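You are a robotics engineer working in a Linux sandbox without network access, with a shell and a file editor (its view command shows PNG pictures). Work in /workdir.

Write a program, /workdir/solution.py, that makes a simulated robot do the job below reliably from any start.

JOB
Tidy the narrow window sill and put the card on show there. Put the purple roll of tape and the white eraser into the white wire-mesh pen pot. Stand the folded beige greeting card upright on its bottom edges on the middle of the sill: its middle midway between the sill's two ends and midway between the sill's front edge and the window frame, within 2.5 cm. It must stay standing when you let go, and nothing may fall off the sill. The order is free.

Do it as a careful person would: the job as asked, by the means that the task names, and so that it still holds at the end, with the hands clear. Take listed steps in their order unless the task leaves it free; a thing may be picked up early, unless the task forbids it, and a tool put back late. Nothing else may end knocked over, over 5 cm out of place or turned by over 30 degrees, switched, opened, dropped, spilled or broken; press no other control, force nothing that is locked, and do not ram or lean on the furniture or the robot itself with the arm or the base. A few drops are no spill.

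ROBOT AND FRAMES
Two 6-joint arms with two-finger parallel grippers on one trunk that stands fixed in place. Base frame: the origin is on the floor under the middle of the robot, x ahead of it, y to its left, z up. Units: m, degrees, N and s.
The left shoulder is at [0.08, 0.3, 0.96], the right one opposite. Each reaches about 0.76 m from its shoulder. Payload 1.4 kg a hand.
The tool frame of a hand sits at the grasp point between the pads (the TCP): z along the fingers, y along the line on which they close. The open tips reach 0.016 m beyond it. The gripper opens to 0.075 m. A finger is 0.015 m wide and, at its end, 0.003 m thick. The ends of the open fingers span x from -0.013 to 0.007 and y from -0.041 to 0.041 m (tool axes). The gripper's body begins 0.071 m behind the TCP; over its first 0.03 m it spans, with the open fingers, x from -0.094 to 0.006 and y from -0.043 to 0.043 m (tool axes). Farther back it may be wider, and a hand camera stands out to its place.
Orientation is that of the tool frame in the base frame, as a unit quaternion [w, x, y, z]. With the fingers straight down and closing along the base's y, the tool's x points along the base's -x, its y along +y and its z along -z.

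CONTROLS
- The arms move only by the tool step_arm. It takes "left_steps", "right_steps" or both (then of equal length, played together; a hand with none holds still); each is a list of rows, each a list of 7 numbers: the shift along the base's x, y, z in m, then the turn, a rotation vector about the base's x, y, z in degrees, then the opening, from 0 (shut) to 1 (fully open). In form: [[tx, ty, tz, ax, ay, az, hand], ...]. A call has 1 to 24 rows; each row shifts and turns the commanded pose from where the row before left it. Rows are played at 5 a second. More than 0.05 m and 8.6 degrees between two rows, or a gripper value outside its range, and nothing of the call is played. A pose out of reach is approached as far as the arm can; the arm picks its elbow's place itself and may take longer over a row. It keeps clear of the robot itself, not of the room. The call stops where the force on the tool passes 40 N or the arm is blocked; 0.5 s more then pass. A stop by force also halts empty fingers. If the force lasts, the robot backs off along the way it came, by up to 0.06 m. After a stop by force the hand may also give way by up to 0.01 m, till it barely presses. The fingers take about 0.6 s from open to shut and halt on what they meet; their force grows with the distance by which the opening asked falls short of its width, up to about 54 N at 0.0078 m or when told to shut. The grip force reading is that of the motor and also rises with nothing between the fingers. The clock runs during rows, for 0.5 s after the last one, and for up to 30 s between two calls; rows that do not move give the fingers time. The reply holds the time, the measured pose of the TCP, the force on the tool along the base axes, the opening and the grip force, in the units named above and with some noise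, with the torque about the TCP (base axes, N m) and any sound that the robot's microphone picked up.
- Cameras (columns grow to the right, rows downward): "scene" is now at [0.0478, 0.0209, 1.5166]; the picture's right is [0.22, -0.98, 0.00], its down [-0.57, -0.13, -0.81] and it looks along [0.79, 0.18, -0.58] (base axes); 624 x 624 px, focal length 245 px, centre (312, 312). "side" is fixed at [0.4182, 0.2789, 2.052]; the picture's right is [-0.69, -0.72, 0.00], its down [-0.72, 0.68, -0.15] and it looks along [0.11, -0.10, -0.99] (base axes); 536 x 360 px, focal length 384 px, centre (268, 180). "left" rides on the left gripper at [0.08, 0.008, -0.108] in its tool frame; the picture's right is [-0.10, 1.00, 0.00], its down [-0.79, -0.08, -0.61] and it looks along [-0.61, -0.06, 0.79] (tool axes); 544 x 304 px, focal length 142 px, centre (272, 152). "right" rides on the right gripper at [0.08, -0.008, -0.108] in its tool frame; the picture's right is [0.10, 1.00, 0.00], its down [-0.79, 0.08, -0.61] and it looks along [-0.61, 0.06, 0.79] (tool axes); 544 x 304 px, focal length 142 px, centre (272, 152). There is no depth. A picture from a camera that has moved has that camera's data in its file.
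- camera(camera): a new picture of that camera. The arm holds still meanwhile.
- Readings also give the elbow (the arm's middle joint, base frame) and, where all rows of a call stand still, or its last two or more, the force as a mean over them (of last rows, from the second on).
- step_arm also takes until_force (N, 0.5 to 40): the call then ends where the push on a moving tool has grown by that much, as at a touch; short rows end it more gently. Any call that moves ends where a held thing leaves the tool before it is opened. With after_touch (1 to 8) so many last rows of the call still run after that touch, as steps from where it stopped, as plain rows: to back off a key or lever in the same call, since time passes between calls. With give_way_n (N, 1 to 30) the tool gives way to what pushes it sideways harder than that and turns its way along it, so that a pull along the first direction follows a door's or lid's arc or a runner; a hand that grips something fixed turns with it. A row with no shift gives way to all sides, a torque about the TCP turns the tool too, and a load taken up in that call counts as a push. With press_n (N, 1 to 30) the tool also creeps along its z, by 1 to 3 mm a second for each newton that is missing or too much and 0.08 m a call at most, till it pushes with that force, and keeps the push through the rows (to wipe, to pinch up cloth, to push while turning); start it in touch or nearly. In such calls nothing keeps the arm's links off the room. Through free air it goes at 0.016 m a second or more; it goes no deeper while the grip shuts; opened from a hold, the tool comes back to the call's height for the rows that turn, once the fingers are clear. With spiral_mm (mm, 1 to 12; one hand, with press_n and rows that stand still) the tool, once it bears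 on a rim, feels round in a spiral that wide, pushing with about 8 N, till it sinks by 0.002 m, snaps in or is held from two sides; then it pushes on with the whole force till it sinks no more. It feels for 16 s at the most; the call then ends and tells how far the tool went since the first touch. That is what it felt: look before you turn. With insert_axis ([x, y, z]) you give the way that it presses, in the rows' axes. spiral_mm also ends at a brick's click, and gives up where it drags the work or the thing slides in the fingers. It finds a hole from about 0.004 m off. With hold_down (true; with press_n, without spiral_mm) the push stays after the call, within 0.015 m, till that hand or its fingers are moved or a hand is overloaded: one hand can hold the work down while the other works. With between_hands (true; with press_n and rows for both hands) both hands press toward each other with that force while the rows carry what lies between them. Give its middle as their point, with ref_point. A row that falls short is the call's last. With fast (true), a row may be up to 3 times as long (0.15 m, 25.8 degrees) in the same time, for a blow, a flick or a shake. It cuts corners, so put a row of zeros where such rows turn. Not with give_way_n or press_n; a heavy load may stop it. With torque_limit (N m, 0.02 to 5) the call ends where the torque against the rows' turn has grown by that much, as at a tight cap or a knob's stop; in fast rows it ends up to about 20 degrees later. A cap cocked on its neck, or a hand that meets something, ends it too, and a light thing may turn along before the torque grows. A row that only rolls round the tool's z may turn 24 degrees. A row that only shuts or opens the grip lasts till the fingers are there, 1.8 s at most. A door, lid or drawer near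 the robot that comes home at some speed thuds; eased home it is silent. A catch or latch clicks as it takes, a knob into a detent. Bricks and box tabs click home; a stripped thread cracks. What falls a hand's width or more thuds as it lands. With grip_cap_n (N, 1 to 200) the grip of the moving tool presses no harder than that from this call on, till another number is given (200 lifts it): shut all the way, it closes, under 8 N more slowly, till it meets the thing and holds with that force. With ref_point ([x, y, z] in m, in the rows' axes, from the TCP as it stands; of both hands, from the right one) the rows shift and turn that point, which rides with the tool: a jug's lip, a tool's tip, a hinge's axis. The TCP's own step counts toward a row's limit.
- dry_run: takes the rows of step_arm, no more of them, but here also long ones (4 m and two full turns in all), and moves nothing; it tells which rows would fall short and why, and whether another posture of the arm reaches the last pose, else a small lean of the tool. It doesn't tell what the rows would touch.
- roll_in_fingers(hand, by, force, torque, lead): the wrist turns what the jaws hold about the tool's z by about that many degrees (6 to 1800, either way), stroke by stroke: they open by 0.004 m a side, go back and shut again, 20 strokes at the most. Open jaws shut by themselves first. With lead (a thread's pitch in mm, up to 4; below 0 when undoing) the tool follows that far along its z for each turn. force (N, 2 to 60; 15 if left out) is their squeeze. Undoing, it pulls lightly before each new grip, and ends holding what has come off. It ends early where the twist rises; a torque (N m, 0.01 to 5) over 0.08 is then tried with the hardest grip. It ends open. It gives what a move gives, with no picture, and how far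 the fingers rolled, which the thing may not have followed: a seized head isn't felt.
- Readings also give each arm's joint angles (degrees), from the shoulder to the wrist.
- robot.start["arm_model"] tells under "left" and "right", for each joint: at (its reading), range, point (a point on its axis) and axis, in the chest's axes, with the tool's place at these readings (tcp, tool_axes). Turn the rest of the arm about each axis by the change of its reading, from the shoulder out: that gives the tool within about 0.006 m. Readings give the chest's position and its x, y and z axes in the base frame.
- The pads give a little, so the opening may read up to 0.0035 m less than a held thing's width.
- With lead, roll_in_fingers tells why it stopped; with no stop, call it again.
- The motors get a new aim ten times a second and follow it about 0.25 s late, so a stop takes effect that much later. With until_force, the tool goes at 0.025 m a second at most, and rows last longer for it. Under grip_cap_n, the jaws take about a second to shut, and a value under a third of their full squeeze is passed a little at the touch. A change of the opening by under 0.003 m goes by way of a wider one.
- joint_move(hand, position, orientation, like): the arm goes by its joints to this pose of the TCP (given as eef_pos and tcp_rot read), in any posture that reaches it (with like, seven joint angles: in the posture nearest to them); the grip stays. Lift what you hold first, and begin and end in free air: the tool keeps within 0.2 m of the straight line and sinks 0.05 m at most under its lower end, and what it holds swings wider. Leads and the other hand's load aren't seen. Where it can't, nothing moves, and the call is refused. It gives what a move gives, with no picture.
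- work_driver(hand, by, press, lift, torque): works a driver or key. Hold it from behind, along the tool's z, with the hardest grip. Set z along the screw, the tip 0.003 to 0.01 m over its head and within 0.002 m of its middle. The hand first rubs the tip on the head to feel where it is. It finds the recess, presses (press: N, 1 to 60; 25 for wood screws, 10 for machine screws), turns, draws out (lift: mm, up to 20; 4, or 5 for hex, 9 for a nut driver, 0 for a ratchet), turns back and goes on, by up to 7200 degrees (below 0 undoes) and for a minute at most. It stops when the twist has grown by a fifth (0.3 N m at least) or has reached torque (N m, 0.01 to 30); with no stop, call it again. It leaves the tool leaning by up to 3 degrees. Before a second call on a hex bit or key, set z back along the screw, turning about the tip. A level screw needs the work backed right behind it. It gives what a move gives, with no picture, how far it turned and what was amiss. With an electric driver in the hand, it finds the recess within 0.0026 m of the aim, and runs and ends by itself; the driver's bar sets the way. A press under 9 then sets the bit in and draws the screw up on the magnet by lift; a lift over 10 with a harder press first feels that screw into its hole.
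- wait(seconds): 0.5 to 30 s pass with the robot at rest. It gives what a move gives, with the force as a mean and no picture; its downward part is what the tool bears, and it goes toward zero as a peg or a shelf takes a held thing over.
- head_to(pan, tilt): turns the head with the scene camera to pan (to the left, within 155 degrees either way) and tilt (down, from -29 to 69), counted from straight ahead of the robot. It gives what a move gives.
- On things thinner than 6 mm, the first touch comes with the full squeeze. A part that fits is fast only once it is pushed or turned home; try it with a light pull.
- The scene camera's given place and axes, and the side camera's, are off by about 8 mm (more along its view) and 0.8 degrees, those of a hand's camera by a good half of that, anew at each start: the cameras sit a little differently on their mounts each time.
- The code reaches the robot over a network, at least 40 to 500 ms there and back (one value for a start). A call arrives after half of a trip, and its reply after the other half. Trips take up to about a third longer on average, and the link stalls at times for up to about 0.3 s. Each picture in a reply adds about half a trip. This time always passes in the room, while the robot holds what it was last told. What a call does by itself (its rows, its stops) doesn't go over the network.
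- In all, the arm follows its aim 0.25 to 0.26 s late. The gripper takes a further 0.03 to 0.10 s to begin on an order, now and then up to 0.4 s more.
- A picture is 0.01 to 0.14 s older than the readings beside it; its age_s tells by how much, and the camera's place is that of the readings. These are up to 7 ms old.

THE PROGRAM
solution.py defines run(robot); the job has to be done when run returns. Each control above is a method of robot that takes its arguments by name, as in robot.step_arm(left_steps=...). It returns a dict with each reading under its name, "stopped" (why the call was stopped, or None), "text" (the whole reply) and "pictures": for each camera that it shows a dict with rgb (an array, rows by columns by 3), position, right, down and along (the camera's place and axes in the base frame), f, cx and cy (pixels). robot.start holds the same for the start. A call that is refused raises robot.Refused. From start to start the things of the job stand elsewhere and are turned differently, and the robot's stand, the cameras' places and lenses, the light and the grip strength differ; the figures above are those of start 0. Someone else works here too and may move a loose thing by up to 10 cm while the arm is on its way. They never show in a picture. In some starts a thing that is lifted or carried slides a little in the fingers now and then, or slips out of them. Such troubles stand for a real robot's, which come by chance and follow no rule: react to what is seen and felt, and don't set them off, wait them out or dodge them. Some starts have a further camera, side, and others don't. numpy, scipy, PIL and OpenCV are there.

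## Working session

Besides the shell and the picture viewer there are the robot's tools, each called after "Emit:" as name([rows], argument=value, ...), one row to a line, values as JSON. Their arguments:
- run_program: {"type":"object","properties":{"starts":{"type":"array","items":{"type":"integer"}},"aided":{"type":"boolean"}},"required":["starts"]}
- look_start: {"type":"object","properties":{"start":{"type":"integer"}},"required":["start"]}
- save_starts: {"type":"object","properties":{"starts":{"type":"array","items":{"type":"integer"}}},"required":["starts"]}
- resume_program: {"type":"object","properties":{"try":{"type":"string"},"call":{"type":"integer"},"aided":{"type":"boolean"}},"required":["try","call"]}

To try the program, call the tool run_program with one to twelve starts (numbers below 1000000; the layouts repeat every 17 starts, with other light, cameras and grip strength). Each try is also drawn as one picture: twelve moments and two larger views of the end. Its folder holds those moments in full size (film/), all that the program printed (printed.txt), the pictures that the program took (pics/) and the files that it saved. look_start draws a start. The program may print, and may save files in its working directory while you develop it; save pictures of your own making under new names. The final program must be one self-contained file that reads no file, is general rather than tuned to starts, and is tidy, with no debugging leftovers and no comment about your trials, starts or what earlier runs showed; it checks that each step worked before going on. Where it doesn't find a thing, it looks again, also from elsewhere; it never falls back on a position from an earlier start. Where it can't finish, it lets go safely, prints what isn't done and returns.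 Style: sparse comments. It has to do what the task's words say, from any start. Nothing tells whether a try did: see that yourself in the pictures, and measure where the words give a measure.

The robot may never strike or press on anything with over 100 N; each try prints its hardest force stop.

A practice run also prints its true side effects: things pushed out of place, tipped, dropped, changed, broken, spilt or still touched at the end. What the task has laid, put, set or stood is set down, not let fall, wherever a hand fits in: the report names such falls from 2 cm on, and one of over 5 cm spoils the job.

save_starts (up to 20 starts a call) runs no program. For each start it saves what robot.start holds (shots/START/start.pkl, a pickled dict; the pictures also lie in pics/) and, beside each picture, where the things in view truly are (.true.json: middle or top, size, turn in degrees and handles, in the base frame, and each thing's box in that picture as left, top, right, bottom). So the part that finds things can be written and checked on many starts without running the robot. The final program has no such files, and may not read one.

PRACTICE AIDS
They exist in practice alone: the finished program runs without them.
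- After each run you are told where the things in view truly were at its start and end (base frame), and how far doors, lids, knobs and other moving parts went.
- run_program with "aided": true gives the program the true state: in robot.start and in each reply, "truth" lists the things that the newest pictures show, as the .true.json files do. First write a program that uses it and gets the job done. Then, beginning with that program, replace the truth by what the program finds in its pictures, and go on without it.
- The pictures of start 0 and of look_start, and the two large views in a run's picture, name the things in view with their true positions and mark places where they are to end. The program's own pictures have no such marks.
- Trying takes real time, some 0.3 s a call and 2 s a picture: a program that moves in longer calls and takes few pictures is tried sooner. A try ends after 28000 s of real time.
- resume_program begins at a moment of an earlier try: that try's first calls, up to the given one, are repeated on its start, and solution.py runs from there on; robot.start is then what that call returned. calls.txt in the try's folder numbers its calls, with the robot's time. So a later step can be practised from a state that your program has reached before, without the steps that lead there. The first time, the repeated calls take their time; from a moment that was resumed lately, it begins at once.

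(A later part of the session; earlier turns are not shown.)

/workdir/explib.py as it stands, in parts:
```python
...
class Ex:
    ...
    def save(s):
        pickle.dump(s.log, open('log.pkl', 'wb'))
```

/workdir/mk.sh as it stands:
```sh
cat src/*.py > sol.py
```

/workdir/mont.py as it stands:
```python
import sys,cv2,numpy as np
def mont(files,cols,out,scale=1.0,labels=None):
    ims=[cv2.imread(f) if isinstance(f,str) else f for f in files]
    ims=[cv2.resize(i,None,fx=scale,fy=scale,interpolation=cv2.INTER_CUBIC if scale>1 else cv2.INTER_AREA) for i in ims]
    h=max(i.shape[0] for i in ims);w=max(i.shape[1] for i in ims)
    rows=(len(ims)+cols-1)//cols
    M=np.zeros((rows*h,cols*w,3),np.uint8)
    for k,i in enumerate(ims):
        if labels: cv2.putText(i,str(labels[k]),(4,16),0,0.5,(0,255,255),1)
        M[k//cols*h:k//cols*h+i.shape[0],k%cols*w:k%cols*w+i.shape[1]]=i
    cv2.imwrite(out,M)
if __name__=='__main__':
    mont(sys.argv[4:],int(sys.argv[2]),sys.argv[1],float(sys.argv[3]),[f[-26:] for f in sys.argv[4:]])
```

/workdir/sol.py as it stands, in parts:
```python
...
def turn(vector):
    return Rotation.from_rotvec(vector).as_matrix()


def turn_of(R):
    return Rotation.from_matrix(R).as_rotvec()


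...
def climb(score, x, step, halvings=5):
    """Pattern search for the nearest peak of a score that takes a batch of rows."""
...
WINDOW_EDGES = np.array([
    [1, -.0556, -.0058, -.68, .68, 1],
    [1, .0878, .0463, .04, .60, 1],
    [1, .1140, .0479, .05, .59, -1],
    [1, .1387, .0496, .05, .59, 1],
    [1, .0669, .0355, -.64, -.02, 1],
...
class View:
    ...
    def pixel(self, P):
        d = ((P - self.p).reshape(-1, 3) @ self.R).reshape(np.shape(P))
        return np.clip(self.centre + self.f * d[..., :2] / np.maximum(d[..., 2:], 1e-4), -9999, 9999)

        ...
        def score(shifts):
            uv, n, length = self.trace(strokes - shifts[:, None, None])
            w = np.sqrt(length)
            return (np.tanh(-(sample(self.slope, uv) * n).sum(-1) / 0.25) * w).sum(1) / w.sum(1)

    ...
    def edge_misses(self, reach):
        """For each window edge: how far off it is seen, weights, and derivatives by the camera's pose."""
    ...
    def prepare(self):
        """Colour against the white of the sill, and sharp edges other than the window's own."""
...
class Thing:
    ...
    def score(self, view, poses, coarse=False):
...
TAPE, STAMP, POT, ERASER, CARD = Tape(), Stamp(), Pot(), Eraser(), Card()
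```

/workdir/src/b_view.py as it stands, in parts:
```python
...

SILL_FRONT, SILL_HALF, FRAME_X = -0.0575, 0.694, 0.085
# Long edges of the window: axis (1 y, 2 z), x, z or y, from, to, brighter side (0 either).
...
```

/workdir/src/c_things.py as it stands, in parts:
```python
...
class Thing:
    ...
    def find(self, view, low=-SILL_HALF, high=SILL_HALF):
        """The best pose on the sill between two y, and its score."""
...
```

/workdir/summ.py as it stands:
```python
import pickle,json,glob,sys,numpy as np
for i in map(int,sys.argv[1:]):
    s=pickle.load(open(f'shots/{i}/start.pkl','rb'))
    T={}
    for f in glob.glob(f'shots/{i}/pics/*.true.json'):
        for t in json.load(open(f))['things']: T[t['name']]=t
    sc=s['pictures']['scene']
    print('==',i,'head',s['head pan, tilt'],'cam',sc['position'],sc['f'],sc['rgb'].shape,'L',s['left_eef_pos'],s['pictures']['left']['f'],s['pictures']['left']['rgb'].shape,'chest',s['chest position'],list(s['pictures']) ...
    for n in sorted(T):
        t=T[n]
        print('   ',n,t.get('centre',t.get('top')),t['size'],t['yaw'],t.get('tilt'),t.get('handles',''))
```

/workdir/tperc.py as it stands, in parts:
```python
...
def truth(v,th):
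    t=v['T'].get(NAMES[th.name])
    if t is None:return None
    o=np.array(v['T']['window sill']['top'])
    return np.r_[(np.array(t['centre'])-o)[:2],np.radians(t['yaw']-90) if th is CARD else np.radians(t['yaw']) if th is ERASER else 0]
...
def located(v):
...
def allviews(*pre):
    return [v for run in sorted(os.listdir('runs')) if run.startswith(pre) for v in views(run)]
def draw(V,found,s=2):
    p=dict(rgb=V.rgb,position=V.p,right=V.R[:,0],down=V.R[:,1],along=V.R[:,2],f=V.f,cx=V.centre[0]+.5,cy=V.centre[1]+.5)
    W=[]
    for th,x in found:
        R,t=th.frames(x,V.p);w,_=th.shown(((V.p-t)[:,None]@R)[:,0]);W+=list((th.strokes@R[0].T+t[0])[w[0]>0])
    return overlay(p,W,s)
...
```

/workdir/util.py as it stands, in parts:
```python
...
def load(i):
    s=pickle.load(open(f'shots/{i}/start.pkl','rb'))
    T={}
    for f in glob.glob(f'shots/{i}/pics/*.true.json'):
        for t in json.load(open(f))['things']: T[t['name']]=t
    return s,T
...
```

View /workdir/start0/pics/000_scene.png

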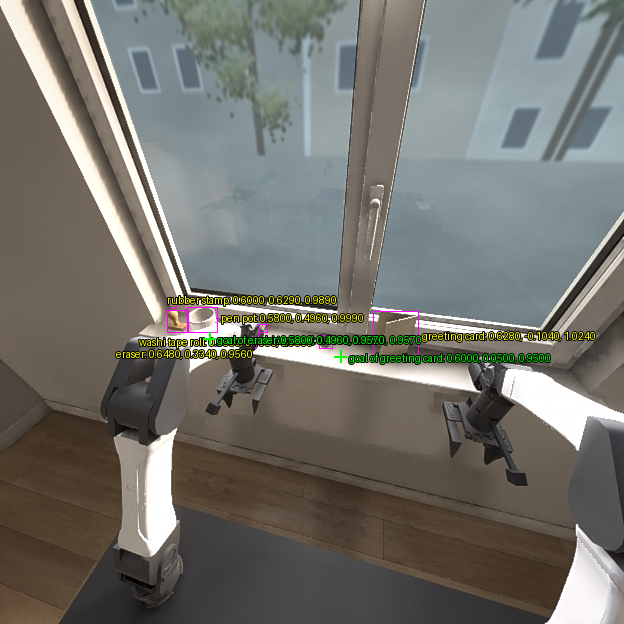

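```bash
cd /workdir && python3 summ.py $(seq 0 16) && time python3 tperc.py 004
```

```text
== 0 head [12.6, 35.8] cam [0.0478 0.0209 1.5166] 244.9 (624, 624, 3) L [0.3977, 0.2995, 0.8861] 142.4 (304, 544, 3) chest [0.0, -0.0002, 0.9602] ['scene', 'right', 'left', 'side']
    eraser [0.648, 0.334, 0.956] [0.062, 0.022, 0.012] -178.0 0 
    greeting card [0.628, -0.104, 1.024] [0.105, 0.056, 0.148] 90.0 0 [[0.656, -0.104, 1.09]]
    pen pot [0.58, 0.496, 0.999] [0.08, 0.08, 0.098] 178.0 0 
    rubber stamp [0.6, 0.629, 0.989] [0.062, 0.031, 0.078] 90.0 0 [[0.6, 0.629, 1.011]]
    washi tape roll [0.638, 0.103, 0.96] [0.042, 0.042, 0.02] 34.0 0 
    window sill [0.6, 0.05, 0.95] [1.388, 0.115] -90.0 None 
== 1 head [8.5, 45.3] cam [0.0415 0.013  1.5012] 322.2 (624, 624, 3) L [0.3057, 0.3007, 0.8845] 142.4 (304, 544, 3) chest [0.0, -0.0002, 0.96] ['scene', 'right', 'left', 'side']
    eraser [0.574, 0.187, 0.956] [0.062, 0.022, 0.012] -118.0 0 
    greeting card [0.518, -0.148, 1.024] [0.105, 0.056, 0.148] 90.0 0 [[0.546, -0.148, 1.09]]
    pen pot [0.572, 0.345, 0.999] [0.08, 0.08, 0.098] -133.0 0 
    rubber stamp [0.55, 0.488, 0.989] [0.062, 0.031, 0.078] 90.0 0 [[0.55, 0.488, 1.011]]
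    washi tape roll [0.594, 0.036, 0.96] [0.042, 0.042, 0.02] 81.0 0 
    window sill [0.55, 0.05, 0.95] [1.388, 0.115] -90.0 None 
== 2 head [4.1, 53.9] cam [0.0333 0.0057 1.4886] 287.3 (624, 624, 3) L [0.3057, 0.2997, 0.8846] 142.4 (304, 544, 3) chest [0.0, 0.0001, 0.96] ['scene', 'right', 'left', 'side']
    eraser [0.579, 0.135, 0.956] [0.062, 0.022, 0.012] -18.0 0 
    greeting card [0.562, -0.241, 1.024] [0.105, 0.056, 0.148] 90.0 0 [[0.59, -0.241, 1.09]]
    pen pot [0.559, 0.389, 0.999] [0.08, 0.08, 0.098] 174.0 0 
    rubber stamp [0.55, 0.501, 0.989] [0.062, 0.031, 0.078] 90.0 0 [[0.55, 0.501, 1.011]]
    washi tape roll [0.574, 0.05, 0.96] [0.042, 0.042, 0.02] -12.0 0 
    window sill [0.55, 0.05, 0.95] [1.388, 0.115] -90.0 None 
== 3 head [7.4, 47.9] cam [0.0392 0.0112 1.4973] 248.9 (624, 624, 3) L [0.3054, 0.3001, 0.8853] 142.4 (304, 544, 3) chest [-0.0, 0.0, 0.96] ['scene', 'right', 'left', 'side']
    eraser [0.594, 0.217, 0.956] [0.062, 0.022, 0.012] 139.0 0 
    greeting card [0.567, -0.171, 1.024] [0.105, 0.056, 0.148] 90.0 0 [[0.595, -0.171, 1.09]]
    pen pot [0.591, 0.338, 0.999] [0.08, 0.08, 0.098] -22.0 0 
    rubber stamp [0.55, 0.509, 0.989] [0.062, 0.031, 0.078] 90.0 0 [[0.55, 0.509, 1.011]]
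    washi tape roll [0.559, 0.003, 0.96] [0.042, 0.042, 0.02] -5.0 0 
    window sill [0.55, 0.05, 0.95] [1.388, 0.115] -90.0 None 
== 4 head [-5.8, 54.7] cam [ 0.0321 -0.0079  1.4875] 253.2 (624, 624, 3) L [0.3052, 0.2983, 0.8852] 142.4 (304, 544, 3) chest [-0.0, -0.0001, 0.9601] ['scene', 'right', 'left', 'side']
    eraser [0.51, 0.074, 0.956] [0.062, 0.022, 0.012] -173.0 0 
    greeting card [0.521, -0.26, 1.024] [0.105, 0.056, 0.148] 90.0 0 [[0.549, -0.26, 1.09]]
    pen pot [0.484, 0.235, 0.999] [0.08, 0.08, 0.098] -176.0 0 
    rubber stamp [0.5, 0.36, 0.989] [0.062, 0.031, 0.078] 90.0 0 [[0.5, 0.36, 1.011]]
    washi tape roll [0.498, -0.022, 0.96] [0.042, 0.042, 0.02] -74.0 0 
    window sill [0.5, 0.0, 0.95] [1.388, 0.115] -90.0 None 
== 5 head [21.7, 36.4] cam [0.0429 0.0354 1.5155] 277.4 (624, 624, 3) L [0.3024, 0.3021, 0.8904] 142.4 (304, 544, 3) chest [-0.0001, 0.0, 0.9601] ['scene', 'right', 'left', 'side']
    eraser [0.607, 0.306, 0.956] [0.062, 0.022, 0.012] 124.0 0 
    greeting card [0.532, 0.022, 1.024] [0.105, 0.056, 0.148] 90.0 0 [[0.56, 0.022, 1.09]]
    pen pot [0.563, 0.511, 0.999] [0.08, 0.08, 0.098] -165.0 0 
    rubber stamp [0.55, 0.661, 0.989] [0.062, 0.031, 0.078] 90.0 0 [[0.55, 0.661, 1.011]]
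    washi tape roll [0.542, 0.166, 0.96] [0.042, 0.042, 0.02] -50.0 0 
    window sill [0.55, 0.1, 0.95] [1.388, 0.115] -90.0 None 
== 6 head [7.2, 49.0] cam [0.0381 0.0106 1.4956] 273.3 (624, 624, 3) L [0.3055, 0.3023, 0.8845] 142.4 (304, 544, 3) chest [-0.0, -0.0001, 0.96] ['scene', 'right', 'left', 'side']
    eraser [0.533, 0.249, 0.956] [0.062, 0.022, 0.012] -176.0 0 
    greeting card [0.568, -0.159, 1.024] [0.105, 0.056, 0.148] 90.0 0 [[0.596, -0.159, 1.09]]
    pen pot [0.594, 0.352, 0.999] [0.08, 0.08, 0.098] 137.0 0 
    rubber stamp [0.55, 0.544, 0.989] [0.062, 0.031, 0.078] 90.0 0 [[0.55, 0.544, 1.011]]
    washi tape roll [0.614, 0.164, 0.96] [0.042, 0.042, 0.02] 105.0 0 
    window sill [0.55, 0.0, 0.95] [1.388, 0.115] -90.0 None 
== 7 head [6.7, 47.9] cam [0.0394 0.0101 1.4973] 279.4 (624, 624, 3) L [0.3027, 0.3, 0.8895] 142.4 (304, 544, 3) chest [-0.0, 0.0, 0.96] ['scene', 'right', 'left', 'side']
    eraser [0.541, 0.257, 0.956] [0.062, 0.022, 0.012] -88.0 0 
    greeting card [0.489, -0.215, 1.024] [0.105, 0.056, 0.148] 90.0 0 [[0.517, -0.215, 1.09]]
    pen pot [0.53, 0.408, 0.999] [0.08, 0.08, 0.098] 2.0 0 
    rubber stamp [0.5, 0.597, 0.989] [0.062, 0.031, 0.078] 90.0 0 [[0.5, 0.597, 1.011]]
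    washi tape roll [0.489, 0.203, 0.96] [0.042, 0.042, 0.02] 114.0 0 
    window sill [0.5, 0.05, 0.95] [1.388, 0.115] -90.0 None 
== 8 head [10.0, 51.4] cam [0.0351 0.0144 1.4922] 254.1 (624, 624, 3) L [0.3983, 0.3013, 0.8853] 142.4 (304, 544, 3) chest [-0.0001, -0.0001, 0.96] ['scene', 'right', 'left', 'side']
    eraser [0.607, 0.261, 0.956] [0.062, 0.022, 0.012] -66.0 0 
    greeting card [0.59, -0.134, 1.024] [0.105, 0.056, 0.148] 90.0 0 [[0.618, -0.134, 1.09]]
    pen pot [0.626, 0.535, 0.999] [0.08, 0.08, 0.098] -33.0 0 
    rubber stamp [0.6, 0.691, 0.989] [0.062, 0.031, 0.078] 90.0 0 [[0.6, 0.691, 1.011]]
    washi tape roll [0.571, 0.18, 0.96] [0.042, 0.042, 0.02] 81.0 0 
    window sill [0.6, 0.1, 0.95] [1.388, 0.115] -90.0 None 
== 9 head [9.2, 38.5] cam [0.047  0.015  1.5121] 256.2 (624, 624, 3) L [0.3075, 0.3001, 0.8854] 142.4 (304, 544, 3) chest [-0.0001, -0.0, 0.9602] ['scene', 'right', 'left', 'side']
    eraser [0.576, 0.312, 0.956] [0.062, 0.022, 0.012] 120.0 0 
    greeting card [0.533, -0.13, 1.024] [0.105, 0.056, 0.148] 90.0 0 [[0.561, -0.13, 1.09]]
    pen pot [0.586, 0.399, 0.999] [0.08, 0.08, 0.098] 177.0 0 
    rubber stamp [0.55, 0.616, 0.989] [0.062, 0.031, 0.078] 90.0 0 [[0.55, 0.616, 1.011]]
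    washi tape roll [0.608, 0.226, 0.96] [0.042, 0.042, 0.02] -130.0 0 
    window sill [0.55, 0.05, 0.95] [1.388, 0.115] -90.0 None 
== 10 head [14.1, 49.0] cam [0.0362 0.0206 1.4955] 250.0 (624, 624, 3) L [0.3031, 0.3004, 0.888] 142.4 (304, 544, 3) chest [-0.0, 0.0, 0.96] ['scene', 'right', 'left', 'side']
    eraser [0.478, 0.43, 0.956] [0.062, 0.022, 0.012] -119.0 0 
    greeting card [0.468, -0.108, 1.024] [0.105, 0.056, 0.148] 90.0 0 [[0.496, -0.108, 1.09]]
    pen pot [0.497, 0.529, 0.999] [0.08, 0.08, 0.098] -153.0 0 
    washi tape roll [0.498, 0.217, 0.96] [0.042, 0.042, 0.02] -152.0 0 
    window sill [0.5, 0.1, 0.95] [1.388, 0.115] -90.0 None 
== 11 head [16.2, 36.9] cam [0.0456 0.0266 1.5147] 262.0 (624, 624, 3) L [0.3952, 0.3028, 0.8888] 142.4 (304, 544, 3) chest [0.0001, -0.0, 0.96] ['scene', 'right', 'left', 'side']
    eraser [0.579, 0.185, 0.956] [0.062, 0.022, 0.012] -165.0 0 
    greeting card [0.572, -0.074, 1.024] [0.105, 0.056, 0.148] 90.0 0 [[0.6, -0.074, 1.09]]
    pen pot [0.625, 0.383, 0.999] [0.08, 0.08, 0.098] 80.0 0 
    rubber stamp [0.6, 0.505, 0.989] [0.062, 0.031, 0.078] 90.0 0 [[0.6, 0.505, 1.011]]
    washi tape roll [0.659, 0.058, 0.96] [0.042, 0.042, 0.02] 74.0 0 
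    window sill [0.6, 0.05, 0.95] [1.388, 0.115] -90.0 None 
== 12 head [2.7, 43.4] cam [0.044  0.0042 1.5041] 236.2 (624, 624, 3) L [0.3073, 0.2998, 0.8855] 142.4 (304, 544, 3) chest [-0.0001, 0.0001, 0.96] ['scene', 'right', 'left', 'side']
    eraser [0.536, 0.243, 0.956] [0.062, 0.022, 0.012] -118.0 0 
    greeting card [0.571, -0.141, 1.024] [0.105, 0.056, 0.148] 90.0 0 [[0.599, -0.141, 1.09]]
    pen pot [0.576, 0.35, 0.999] [0.08, 0.08, 0.098] -127.0 0 
    rubber stamp [0.55, 0.542, 0.989] [0.062, 0.031, 0.078] 90.0 0 [[0.55, 0.542, 1.011]]
    washi tape roll [0.52, 0.108, 0.96] [0.042, 0.042, 0.02] -155.0 0 
    window sill [0.55, 0.0, 0.95] [1.388, 0.115] -90.0 None 
== 13 head [5.7, 44.8] cam [0.0425 0.0087 1.502 ] 243.5 (624, 624, 3) L [0.3063, 0.3, 0.8847] 142.4 (304, 544, 3) chest [0.0002, 0.0001, 0.9601] ['scene', 'right', 'left', 'side']
    eraser [0.574, 0.206, 0.956] [0.062, 0.022, 0.012] -166.0 0 
    greeting card [0.559, -0.224, 1.024] [0.105, 0.056, 0.148] 90.0 0 [[0.587, -0.224, 1.09]]
    pen pot [0.557, 0.383, 0.999] [0.08, 0.08, 0.098] -67.0 0 
    rubber stamp [0.55, 0.548, 0.989] [0.062, 0.031, 0.078] 90.0 0 [[0.55, 0.548, 1.011]]
    washi tape roll [0.571, 0.143, 0.96] [0.042, 0.042, 0.02] -92.0 0 
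    window sill [0.55, 0.05, 0.95] [1.388, 0.115] -90.0 None 
== 14 head [-6.2, 37.0] cam [ 0.0487 -0.0104  1.5145] 305.7 (624, 624, 3) L [0.3083, 0.299, 0.8847] 142.4 (304, 544, 3) chest [0.0, 0.0, 0.9598] ['scene', 'right', 'left', 'side']
    eraser [0.557, 0.038, 0.956] [0.062, 0.022, 0.012] 115.0 0 
    greeting card [0.519, -0.473, 1.024] [0.105, 0.056, 0.148] 90.0 0 [[0.547, -0.473, 1.09]]
    pen pot [0.562, 0.223, 0.999] [0.08, 0.08, 0.098] -64.0 0 
    rubber stamp [0.55, 0.343, 0.989] [0.062, 0.031, 0.078] 90.0 0 [[0.55, 0.343, 1.011]]
    washi tape roll [0.582, -0.123, 0.96] [0.042, 0.042, 0.02] -23.0 0 
    window sill [0.55, 0.0, 0.95] [1.388, 0.115] -90.0 None 
== 15 head [13.8, 48.4] cam [0.0369 0.0203 1.4964] 316.4 (624, 624, 3) L [0.3056, 0.3001, 0.8847] 142.4 (304, 544, 3) chest [0.0001, 0.0001, 0.9599] ['scene', 'right', 'left', 'side']
    eraser [0.503, 0.221, 0.956] [0.062, 0.022, 0.012] -94.0 0 
    greeting card [0.566, -0.14, 1.024] [0.105, 0.056, 0.148] 90.0 0 [[0.594, -0.14, 1.09]]
    pen pot [0.529, 0.435, 0.999] [0.08, 0.08, 0.098] -35.0 0 
    rubber stamp [0.55, 0.535, 0.989] [0.062, 0.031, 0.078] 90.0 0 [[0.55, 0.535, 1.011]]
    washi tape roll [0.606, 0.146, 0.96] [0.042, 0.042, 0.02] -79.0 0 
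    window sill [0.55, 0.0, 0.95] [1.388, 0.115] -90.0 None 
== 16 head [8.1, 49.5] cam [0.0374 0.0118 1.4948] 272.9 (624, 624, 3) L [0.3973, 0.3002, 0.8851] 142.4 (304, 544, 3) chest [-0.0001, 0.0001, 0.9601] ['scene', 'right', 'left', 'side']
    eraser [0.602, 0.285, 0.956] [0.062, 0.022, 0.012] 101.0 0 
    greeting card [0.603, -0.078, 1.024] [0.105, 0.056, 0.148] 90.0 0 [[0.631, -0.078, 1.09]]
    pen pot [0.581, 0.432, 0.999] [0.08, 0.08, 0.098] 35.0 0 
    rubber stamp [0.6, 0.554, 0.989] [0.062, 0.031, 0.078] 90.0 0 [[0.6, 0.554, 1.011]]
    washi tape roll [0.575, 0.085, 0.96] [0.042, 0.042, 0.02] -127.0 0 
    window sill [0.6, 0.1, 0.95] [1.388, 0.115] -90.0 None 
('card', 'card') mean [nan nan nan] sd [nan nan nan] score [1.   1.01 1.03] bad [('0', [11.0, -11.0, -1.0], 1.03), ('10', [50.0, 1.0, -177.0], 1.07), ('11', [53.0, 11.0, -178.0], 1.07), ('12', [53.0, 12.0, -178.0], 1.05), ('14', [141.0, -113.0, -139.0], 1.01), ('14', [118.0, -143.0, 7.0], 1.07), ('15', [52.0, 11.0, -178.0], 1.03), ('2', [54.0, -33.0, 16.0], 1.03), ('2', [50.0, -32.0, 14.0], 1.02), ('3', [71.0, -40.0, -146.0], 1.01), ('4', [52.0, -27.0, 16.0], 1.04), ('4', [38.0, -20.0, 14.0], 1.0), ('5', [63.0, -2.0, -179.0], 1.01), ('6', [49.0, 12.0, -177.0], 1.11), ('8', [51.0, 8.0, -179.0], 1.08)]
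('card', 'scene') mean [-2.6  1.3 -0.4] sd [4.6 1.6 0.5] score [0.87 0.9  0.94] bad []
('card', 'survey') mean [10.  -8.5  3.1] sd [0. 0. 0.] score [0.38 0.87 0.97] bad [('0', [13.0, -13.0, 3.0], 0.99), ('10', [52.0, -1.0, 178.0], 0.87), ('11', [55.0, 1.0, -180.0], 1.0), ('12', [56.0, 3.0, -177.0], 0.98), ('14', [101.0, 0.0, 169.0], 0.38), ('15', [11.0, -11.0, 2.0], 1.01), ('2', [63.0, -21.0, 177.0], 0.88), ('3', [52.0, 2.0, 180.0], 0.95), ('4', [54.0, 3.0, -180.0], 0.95), ('6', [39.0, 28.0, -175.0], 0.98), ('8', [54.0, 3.0, 179.0], 0.96)]
('eraser', 'eraser') mean [-5.1  0.8  0.4] sd [1.7 2.4 0.8] score [0.32 0.41 0.52] bad []
('eraser', 'scene') mean [-1.9  0.7 -1.3] sd [1.6 1.6 2.6] score [0.26 0.28 0.51] bad [('11', [-9.0, 299.0, 73.0], 0.26), ('15', [-7.0, -841.0, 4.0], 0.28)]
('eraser', 'survey') mean [-2.6  1.8  0.3] sd [1.6 1.8 2.2] score [0.27 0.34 0.52] bad []
('pen pot', 'pot') mean [-5.7  0.3  0. ] sd [5.6 2.6 0. ] score [0.29 0.34 0.37] bad []
('pen pot', 'scene') mean [-1.2  0.6  0. ] sd [2.5 1.9 0. ] score [0.33 0.34 0.43] bad []
('pen pot', 'survey') mean [-4.9 -0.3  0. ] sd [4.6 2.7 0. ] score [0.23 0.24 0.4 ] bad [('12', [-39.0, 69.0, 0.0], 0.23), ('6', [-52.0, 65.0, 0.0], 0.23)]
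('stamp', 'scene') mean [-1.2  0.8  0. ] sd [3.5 2.2 0. ] score [0.28 0.38 0.57] bad []
('tape roll', 'scene') mean [-2.6  1.   0. ] sd [1.3 0.9 0. ] score [0.58 0.64 0.74] bad []
('tape roll', 'survey') mean [-4.5  3.6  0. ] sd [2.  1.6 0. ] score [0.49 0.55 0.74] bad []
('tape roll', 'tape') mean [-6.8  2.5  0. ] sd [2.2 2.1 0. ] score [0.43 0.56 0.73] bad [('14', [-10.0, 12.0, 0.0], 0.43)]
{'stamp': 0.055563926696777344, 'card': 0.563387393951416, 'tape roll': 0.08330774307250977, 'pen pot': 0.23282837867736816, 'eraser': 1.9136645793914795}/workdir/tperc.py:57: RuntimeWarning: Mean of empty slice.
  print(k,'mean',E[ok].mean(0).round(1),'sd',E[ok].std(0).round(1),'score',np.percentile([a[2] for a in r],[0,10,50]).round(2),'bad',[(a[0],a[1].round().tolist(),round(float(a[2]),2)) for a,o in zip(r,ok) if not o or abs(a[1][2])>10])
numpy/_core/_methods.py:136: RuntimeWarning: invalid value encountered in divide
  ret = um.true_divide(
numpy/_core/_methods.py:222: RuntimeWarning: Degrees of freedom <= 0 for slice
  ret = _var(a, axis=axis, dtype=dtype, out=out, ddof=ddof,
numpy/_core/_methods.py:180: RuntimeWarning: invalid value encountered in divide
  arrmean = um.true_divide(arrmean, div, out=arrmean,
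numpy/_core/_methods.py:211: RuntimeWarning: invalid value encountered in divide
  ret = um.true_divide(

real	1m1.728s
user	1m50.309s
sys	0m1.335s
```

```bash
cd /workdir && cat > ba2.py <<'EOF'
from tperc import *
import sol
VS=[]
for v in allviews('004'):
    V=located(v);V.prepare();obs=[]
    for th in(TAPE,ERASER):
        g=truth(v,th)
        if g is None: continue
        if v['cam']=='scene' or v['tag']=='survey' or th.name.split()[0]==v['tag']:
            x,s=climb(lambda X:th.score(V,X,True),g+[-.004,.002,0],[.002,.002,.05*(th is ERASER)],2)
            x,s=climb(lambda X:th.score(V,X),x,[.001,.001,.03*(th is ERASER)],3)
            if s>.33 and np.linalg.norm((x-g)[:2])<.016:
                h=.012 if th is TAPE else .008
                obs.append((np.r_[g[:2],h],V.pixel(np.r_[x[:2],h])))
    for a in('chroma','sharp','rgb'):setattr(V,a,None)
    V.obs=obs;V.tag=v['tag'];V.run=v['run'];V.cam=v['cam'];V.R1=V.R;VS.append(V)
E0=WINDOW_EDGES.copy();E=sol.WINDOW_EDGES
for it in range(10):
    n=len(E)*2;HH=np.eye(n)/.02**2;bb=-(E-E0)[:,1:3].ravel()/.02**2
    stat=np.zeros((len(E),3));keep=[];res=[]
    for V in VS:
        W=np.diag([1/.012**2]*3+[1/.02**2]*3)
        Hc=W.copy();bc=-W@np.r_[V.p-V.p0,turn_of(V.R@V.R1.T)];Hx=np.zeros((6,n))
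        for k,r,w,J in V.edge_misses(2.5):
            u=w/(1+(r/.8)**2)**2;s=slice(2*k,2*k+2);JL=-J[:,[0,2 if E[k,0]==1 else 1]]
            Hc+=J.T*u@J;bc+=J.T*u@r;Hx[:,s]+=J.T*u@JL;HH[s,s]+=JL.T*u@JL;bb[s]+=JL.T*u@r
            stat[k]+=[u.sum(),u@r**2,w.sum()]
        for P,uv in V.obs:
            r=uv-V.pixel(P);J=np.stack([(V.pixel(P+1e-4*e)-V.pixel(P)) for e in np.eye(3)],1)/1e-4
            J=np.c_[-J,np.cross(J,P-V.p)];u=6/(1+(r@r)/2**2)
            Hc+=u*J.T@J;bc+=u*J.T@r;res.append(r)
        Ci=np.linalg.inv(Hc);HH-=Hx.T@Ci@Hx;bb-=Hx.T@Ci@bc;keep.append((Ci,bc,Hx))
    d=np.linalg.solve(HH,bb);E[:,1:3]+=d.reshape(-1,2);print(it,np.abs(d).max(),np.mean(res,0),np.std(res,0))
    for V,(Ci,bc,Hx) in zip(VS,keep):
        x=Ci@(bc-Hx@d);V.p=V.p+x[:3];V.R=turn(x[3:])@V.R
print(np.c_[E,(E-E0)[:,1:3]*1000,np.sqrt(np.diag(np.linalg.inv(HH))).reshape(-1,2)*1000,stat[:,0]/len(VS),np.sqrt(stat[:,1]/stat[:,0]),stat[:,0]/stat[:,2]])
np.save('E2.npy',E)
for tag in('scene','survey','pot','eraser','tape','card'):
    D=np.array([V.p-V.p0 for V in VS if V.tag==tag])*1000;print(tag,D.mean(0).round(1),D.std(0).round(1))
EOF
time python3 ba2.py
```

```text
0 0.002955523693898485 [ 0.0002 -0.8704] [1.0162 1.259 ]
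1 0.0008187669209630815 [-0.0972 -0.0209] [0.6524 0.4794]
2 0.00031951710110159813 [-0.0806  0.0206] [0.4531 0.4305]
3 0.0007080647124543265 [-0.0647  0.0245] [0.367  0.4089]
4 0.0005631462167148797 [-0.0335  0.0222] [0.2678 0.3873]
5 0.00043179704076130973 [-0.0078  0.0195] [0.2237 0.3646]
6 0.000425339141786038 [0.0021 0.0172] [0.2182 0.3498]
7 0.00019236478491775115 [0.0072 0.0134] [0.2167 0.3465]
8 0.0001062725452157243 [0.0094 0.0109] [0.2171 0.346 ]
9 0.00011454888778449364 [0.0086 0.0111] [0.2176 0.3457]
[[ 1.     -0.0554 -0.0035 -0.68    0.68    1.      0.2287  2.3416  0.5803  0.5574 10.2888  0.2648  0.7753]
 [ 1.      0.0876  0.0488  0.04    0.6     1.     -0.2376  2.5441  0.6466  0.2579 12.1702  0.2284  0.8297]
 [ 1.      0.1136  0.0505  0.05    0.59   -1.     -0.4151  2.6493  0.6864  0.2607 13.6568  0.2055  0.8698]
 [ 1.      0.1387  0.052   0.05    0.59    1.     -0.0257  2.4066  0.761   0.2754  9.7441  0.2901  0.7235]
 [ 1.      0.0667  0.0381 -0.64   -0.02    1.     -0.2194  2.6494  0.6874  0.298   9.8473  0.2131  0.8569]
 [ 1.      0.0695  0.097  -0.56   -0.09    1.      1.0767  1.8472  0.651   0.2685  6.4796  0.3131  0.704 ]
 [ 1.      0.0985  0.101  -0.55   -0.09   -1.      0.6804  2.0205  0.683   0.2655  7.8725  0.2532  0.7803]
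 [ 2.      0.0833  0.6662  0.02    0.6     1.      3.8269  3.498   1.5723  2.0495  7.6805  0.1428  0.935 ]
 [ 2.      0.0859  0.6192  0.06    0.6     1.      3.8987  2.9485  1.6046  1.8679  5.6155  0.3017  0.7338]
 [ 2.      0.1111  0.617   0.07    0.6    -1.      3.9972  2.8807  1.6591  1.7995  8.4352  0.16    0.9209]
 [ 2.      0.1343  0.6151  0.07    0.6     1.      4.6214  3.2576  1.7832  1.8175  8.7925  0.1657  0.9118]
 [ 2.      0.1355  0.0309  0.07    0.6    -1.      2.2842 -2.414   0.571   0.2597  5.4358  0.276   0.7395]
 [ 2.      0.1144  0.0262  0.07    0.6     1.      0.3126 -0.3438  0.5373  0.26    6.5813  0.2271  0.8398]
 [ 2.      0.07   -0.0795  0.12    0.6     1.      1.8959 -2.7006  0.5009  0.4252  6.7297  0.2396  0.7753]
 [ 2.      0.1012 -0.5715  0.12    0.6     1.      1.3057 -1.8756  0.9128  1.5802  7.1066  0.1397  0.9374]
 [ 2.      0.1218 -0.5667  0.12    0.6    -1.      1.2437 -1.788   0.9442  1.568   6.4107  0.1709  0.896 ]
 [ 2.      0.0806 -0.012   0.05    0.6     0.      4.1312 -3.9582  0.5276  0.3368  2.4433  0.3162  0.6955]]
scene [ 1.4 -0.6  1.8] [5.5 4.7 9.2]
survey [-0.6 -0.3  0.2] [3.  3.5 0.6]
pot [ 0.1 -0.4  0.5] [2.9 4.6 3.7]
eraser [-0.5  0.4  0.4] [3.2 5.  2.8]
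tape [-0.8 -1.9  0.6] [3.9 5.  3.2]
card [ 0.7 -1.2 -0.8] [8.9 6.1 4.1]
real	0m19.864s
user	0m22.510s
sys	0m0.952s
```

```bash
cd /workdir && cat > setE.py <<'EOF'
import numpy as np,re,sys
E=np.load(sys.argv[1]);s=open('src/b_view.py').read()
f=lambda v,n:(f'{v:.{n}f}').replace('0.','.',1)
body=''.join(f'    [{int(e[0])}, {f(e[1],4)}, {f(e[2],4)}, {f(e[3],2)}, {f(e[4],2)}, {int(e[5])}],\n' for e in E)
s=re.sub(r'(WINDOW_EDGES = np.array\(\[\n).*?(\]\)\n)',lambda m:m[1]+body+m[2],s,count=1,flags=re.S)
open('src/b_view.py','w').write(s)
EOF
python3 setE.py E2.npy && sed -i 's/-0.0575, 0.694, 0.085/-0.0575, 0.694, 0.086/' src/b_view.py && sh mk.sh && sed -n 1,28p src/b_view.py && cat > vc.py <<'EOF'
from tperc import *
ims=[];lab=[]
for v in allviews('004'):
    if v['tag']=='card':
        V=located(v);g=truth(v,CARD)
        ims.append(draw(V,[(CARD,g)],1));lab.append(v['run'][4:])
mont(ims,3,'v/a.png',1,lab)
EOF
python3 vc.py
```

```text
# ---------------------------------------------------------------- pictures

SILL_FRONT, SILL_HALF, FRAME_X = -0.0575, 0.694, 0.086
# Long edges of the window: axis (1 y, 2 z), x, z or y, from, to, brighter side (0 either).
WINDOW_EDGES = np.array([
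    [1, -.0554, -.0035, -.68, .68, 1],
    [1, .0876, .0488, .04, .60, 1],
    [1, .1136, .0505, .05, .59, -1],
    [1, .1387, .0520, .05, .59, 1],
    [1, .0667, .0381, -.64, -.02, 1],
    [1, .0695, .0970, -.56, -.09, 1],
    [1, .0985, .1010, -.55, -.09, -1],
    [2, .0833, .6662, .02, .60, 1],
    [2, .0859, .6192, .06, .60, 1],
    [2, .1111, .6170, .07, .60, -1],
    [2, .1343, .6151, .07, .60, 1],
    [2, .1355, .0309, .07, .60, -1],
    [2, .1144, .0262, .07, .60, 1],
    [2, .0700, -.0795, .12, .60, 1],
    [2, .1012, -.5715, .12, .60, 1],
    [2, .1218, -.5667, .12, .60, -1],
    [2, .0806, -.0120, .05, .60, 0],
])
# Outline of one fully open finger as its own hand camera sees it (tool axes).
FINGER_OUTLINE = np.array([[-.035, .0385, -.022], [-.003, .0371, .012], [.004, .0392, .0186],
                           [.005, .0413, .0181], [.007, .0425, -.002], [.007, .0541, -.035]])
```

View /workdir/v/a.png

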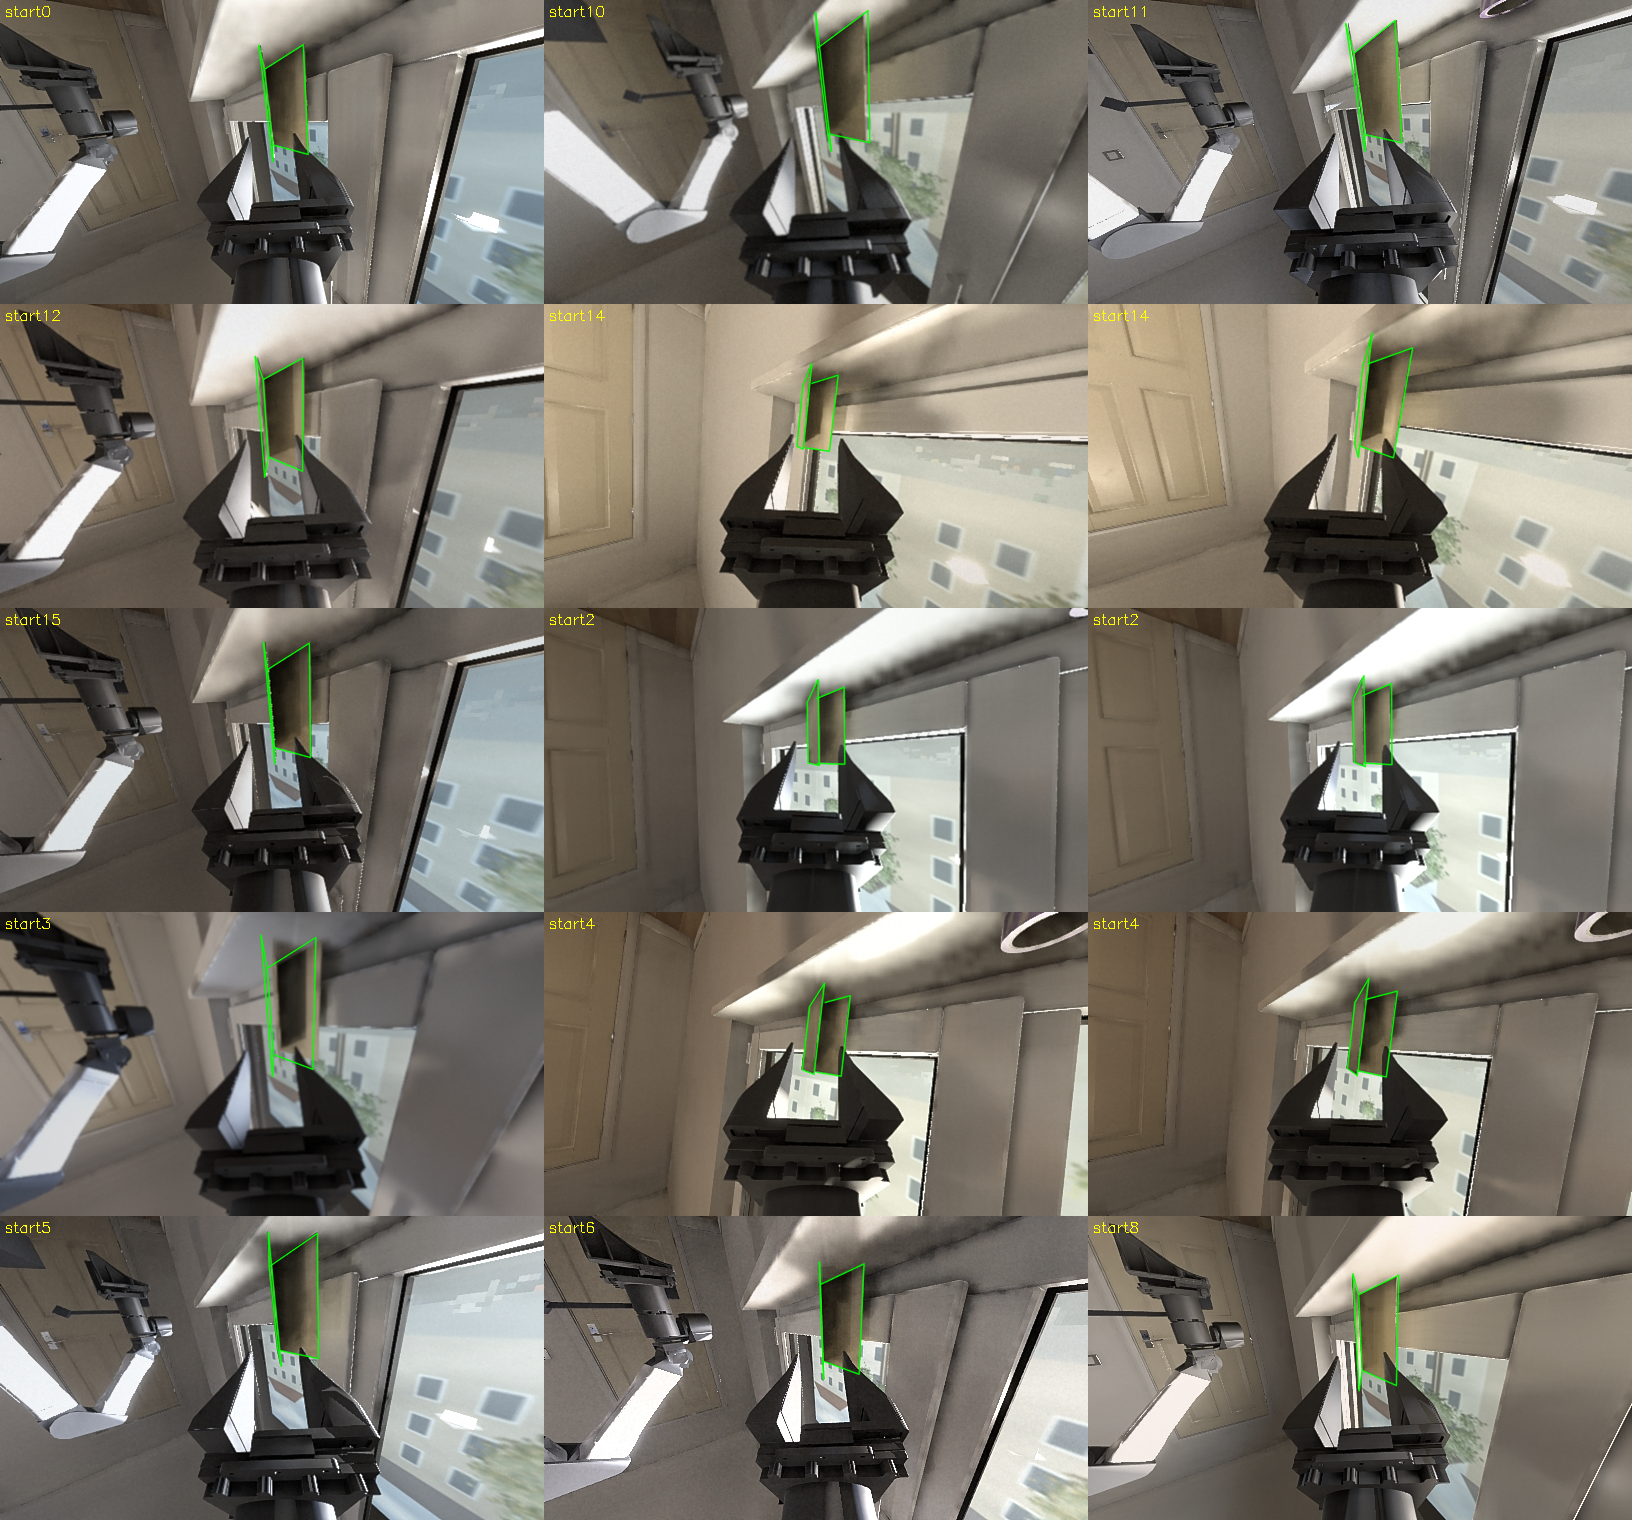

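```bash
cd /workdir && cat > vp.py <<'EOF'
from tperc import *
ims=[];lab=[]
for v in allviews('004'):
    if v['tag']=='pot':
        V=located(v);V.prepare();g=truth(v,POT);x,s=POT.find(V,g[1]-.13,g[1]+.13)
        c=(V.pixel(np.r_[g[:2],.06])*3).astype(int)
        a=draw(V,[(POT,g)],3);b=draw(V,[],3)
        cr=lambda i:cv2.getRectSubPix(i,(300,330),tuple(map(float,c)))
        ims+=[cr(b),cr(a)];lab+=[v['run'][4:],str(((x-g)*1000).round()[:2])]
mont(ims,6,'v/a.png',1,lab)
EOF
python3 vp.py; python3 - <<'EOF'
import pickle,numpy as np
np.set_printoptions(precision=4,suppress=True,linewidth=150)
s=pickle.load(open('/workdir/shots/0/start.pkl','rb'))
for h in('left','right'):
    for k,v in s['arm_model'][h].items(): print(h,k,v)
print(s.keys())
from util import *
for run in ('004_start2','004_start14'):
    L=pickle.load(open(f'runs/{run}/log.pkl','rb'))
    for tag,r in L:
        print(tag,r.get('clock'),r.get('left_eef_pos'),[(t['name'][:6],t['centre'][:2]) for t in r.get('truth',[]) if t['name'] in('eraser','pen pot')])
EOF
```

```text
left at [0.29, 26.64, 0.0, 93.12, 60.02, 90.33, -0.28]
left range [[-148.0, 173.0], [-88.0, 118.0], [0.0, 0.0], [2.0, 175.0], [-88.0, 88.0], [2.0, 178.0], [-118.0, 118.0]]
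left point [[0.06, 0.3, -0.0409], [0.08, 0.2999, 0.0], [0.08, 0.2999, 0.0], [0.1984, 0.2993, 0.236], [0.4408, 0.298, 0.1665], [0.4806, 0.2979, 0.0926], [0.4412, 0.2983, 0.0572]]
left axis [[0.0, 0.0, -1.0], [0.0051, 1.0, 0.0], [0.0, 0.0, 0.0], [0.0051, 1.0, 0.0], [0.0051, 1.0, 0.0], [1.0, -0.0051, 0.0039], [-0.0039, -0.0057, 1.0]]
left slides [False, False, False, False, False, False, False]
left tcp [0.3978, 0.2995, -0.074]
left tool_axes [[-0.9999, 0.01, -0.0038], [0.0099, 0.9999, 0.0058], [0.0039, 0.0057, -1.0]]
right at [0.24, 26.68, 0.0, 93.37, 59.88, 90.4, -0.18]
right range [[-148.0, 173.0], [-88.0, 118.0], [0.0, 0.0], [2.0, 175.0], [-88.0, 88.0], [2.0, 178.0], [-118.0, 118.0]]
right point [[0.06, -0.3, -0.0409], [0.08, -0.2999, 0.0], [0.08, -0.2999, 0.0], [0.1985, -0.2994, 0.2359], [0.4406, -0.2984, 0.1651], [0.4802, -0.2982, 0.0912], [0.4408, -0.2986, 0.0558]]
right axis [[0.0, 0.0, 1.0], [-0.0042, 1.0, 0.0], [0.0, 0.0, 0.0], [-0.0042, 1.0, 0.0], [-0.0042, 1.0, 0.0], [-1.0, -0.0042, -0.0013], [0.0013, -0.0071, -1.0]]
right slides [False, False, False, False, False, False, False]
right tcp [0.3969, -0.2999, -0.0752]
right tool_axes [[-1.0, -0.0073, -0.0012], [-0.0073, 0.9999, -0.0071], [0.0013, -0.0071, -1.0]]
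dict_keys(['stopped', 'text', 'clock', 'left_eef_pos', 'left_tcp_rot', 'left_force', 'left_torque', 'left_grip_width', 'left_grasp_force', 'left_joint angles', 'left_elbow', 'right_eef_pos', 'right_tcp_rot', 'right_force', 'right_torque', 'right_grip_width', 'right_grasp_force', 'right_joint angles', 'right_elbow', 'chest position', 'chest axes', 'head pan, tilt', 'pictures', 'arm_model'])
start 0.0 [0.3057, 0.2997, 0.8846] [('pen po', [0.559, 0.389]), ('eraser', [0.579, 0.135])]
go 1.6 [0.251, 0.4218, 0.8422] [('pen po', [0.559, 0.389]), ('eraser', [0.579, 0.135])]
go 3.3 [0.2508, 0.4218, 0.8423] [('pen po', [0.559, 0.389]), ('eraser', [0.579, 0.135])]
head 4.6 [0.2508, 0.4217, 0.8422] [('pen po', [0.559, 0.389]), ('eraser', [0.579, 0.135])]
scene None None [('pen po', [0.559, 0.389]), ('eraser', [0.579, 0.135])]
go 7.4 [0.3201, 0.3174, 1.0426] [('pen po', [0.559, 0.389]), ('eraser', [0.579, 0.135])]
go 8.9 [0.4169, 0.2999, 1.1053] [('pen po', [0.559, 0.389]), ('eraser', [0.579, 0.135])]
survey None None [('pen po', [0.559, 0.389]), ('eraser', [0.579, 0.135])]
go 10.8 [0.5278, 0.3889, 1.1117] [('pen po', [0.559, 0.389]), ('eraser', [0.579, 0.135])]
pot None None [('pen po', [0.559, 0.389]), ('eraser', [0.579, 0.135])]
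go 13.6 [0.4714, 0.1366, 1.0985] [('pen po', [0.559, 0.389]), ('eraser', [0.579, 0.135])]
go 15.1 [0.5481, 0.1356, 1.023] [('pen po', [0.559, 0.389]), ('eraser', [0.58, 0.143])]
eraser None None [('pen po', [0.559, 0.389]), ('eraser', [0.589, 0.188])]
go 16.8 [0.4859, 0.0513, 1.0527] [('pen po', [0.559, 0.389]), ('eraser', [0.594, 0.218])]
go 18.1 [0.5349, 0.0473, 1.0225] [('pen po', [0.559, 0.389]), ('eraser', [0.594, 0.218])]
tape None None [('pen po', [0.559, 0.389]), ('eraser', [0.594, 0.218])]
go 21.2 [0.3554, 0.3003, 1.0795] [('pen po', [0.559, 0.389]), ('eraser', [0.594, 0.218])]
go 23.7 [0.3548, 0.3003, 1.0793] [('pen po', [0.559, 0.389]), ('eraser', [0.594, 0.218])]
go 26.2 [0.3548, 0.3003, 1.0792] [('pen po', [0.559, 0.389]), ('eraser', [0.594, 0.218])]
card None None [('pen po', [0.559, 0.389]), ('eraser', [0.594, 0.218])]
go 27.3 [0.3547, 0.3004, 1.0792] [('pen po', [0.559, 0.389]), ('eraser', [0.594, 0.218])]
card None None [('pen po', [0.559, 0.389]), ('eraser', [0.594, 0.218])]
start 0.0 [0.3083, 0.299, 0.8847] [('pen po', [0.562, 0.223]), ('eraser', [0.557, 0.038])]
go 1.7 [0.2512, 0.4217, 0.8415] [('pen po', [0.562, 0.223]), ('eraser', [0.557, 0.038])]
go 3.6 [0.2509, 0.4217, 0.8416] [('pen po', [0.562, 0.223]), ('eraser', [0.557, 0.038])]
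head 5.0 [0.2509, 0.4217, 0.8415] [('pen po', [0.562, 0.223]), ('eraser', [0.557, 0.038])]
scene None None [('pen po', [0.562, 0.223]), ('eraser', [0.557, 0.038])]
go 8.2 [0.318, 0.3194, 1.0449] [('pen po', [0.562, 0.223]), ('eraser', [0.557, 0.038])]
go 10.1 [0.4206, 0.2505, 1.1049] [('pen po', [0.562, 0.223]), ('eraser', [0.557, 0.038])]
survey None None [('pen po', [0.562, 0.223]), ('eraser', [0.557, 0.038])]
go 12.6 [0.5311, 0.2232, 1.1146] [('pen po', [0.545, 0.158]), ('eraser', [0.557, 0.038])]
pot None None [('pen po', [0.545, 0.158]), ('eraser', [0.557, 0.038])]
go 15.4 [0.4716, 0.0363, 1.095] [('pen po', [0.545, 0.158]), ('eraser', [0.557, 0.038])]
go 17.1 [0.5238, 0.0363, 1.0225] [('pen po', [0.545, 0.158]), ('eraser', [0.557, 0.038])]
eraser None None [('pen po', [0.545, 0.158]), ('eraser', [0.557, 0.038])]
go 19.4 [0.4853, 0.0039, 1.0509] [('pen po', [0.545, 0.158]), ('eraser', [0.557, 0.038])]
go 20.8 [0.5353, -0.0011, 1.0217] [('pen po', [0.545, 0.158]), ('eraser', [0.557, 0.038])]
tape None None [('pen po', [0.545, 0.158]), ('eraser', [0.557, 0.038])]
go 24.6 [0.3556, 0.297, 1.0818] [('pen po', [0.545, 0.158]), ('eraser', [0.557, 0.038])]
go 27.3 [0.3556, 0.2973, 1.0818] [('pen po', [0.545, 0.158]), ('eraser', [0.557, 0.038])]
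go 30.2 [0.3555, 0.2974, 1.0816] [('pen po', [0.545, 0.158]), ('eraser', [0.557, 0.038])]
card None None [('pen po', [0.545, 0.158]), ('eraser', [0.557, 0.038])]
go 32.2 [0.3555, 0.2974, 1.0816] [('pen po', [0.545, 0.158]), ('eraser', [0.557, 0.038])]
card None None [('pen po', [0.545, 0.158]), ('eraser', [0.557, 0.038])]
```

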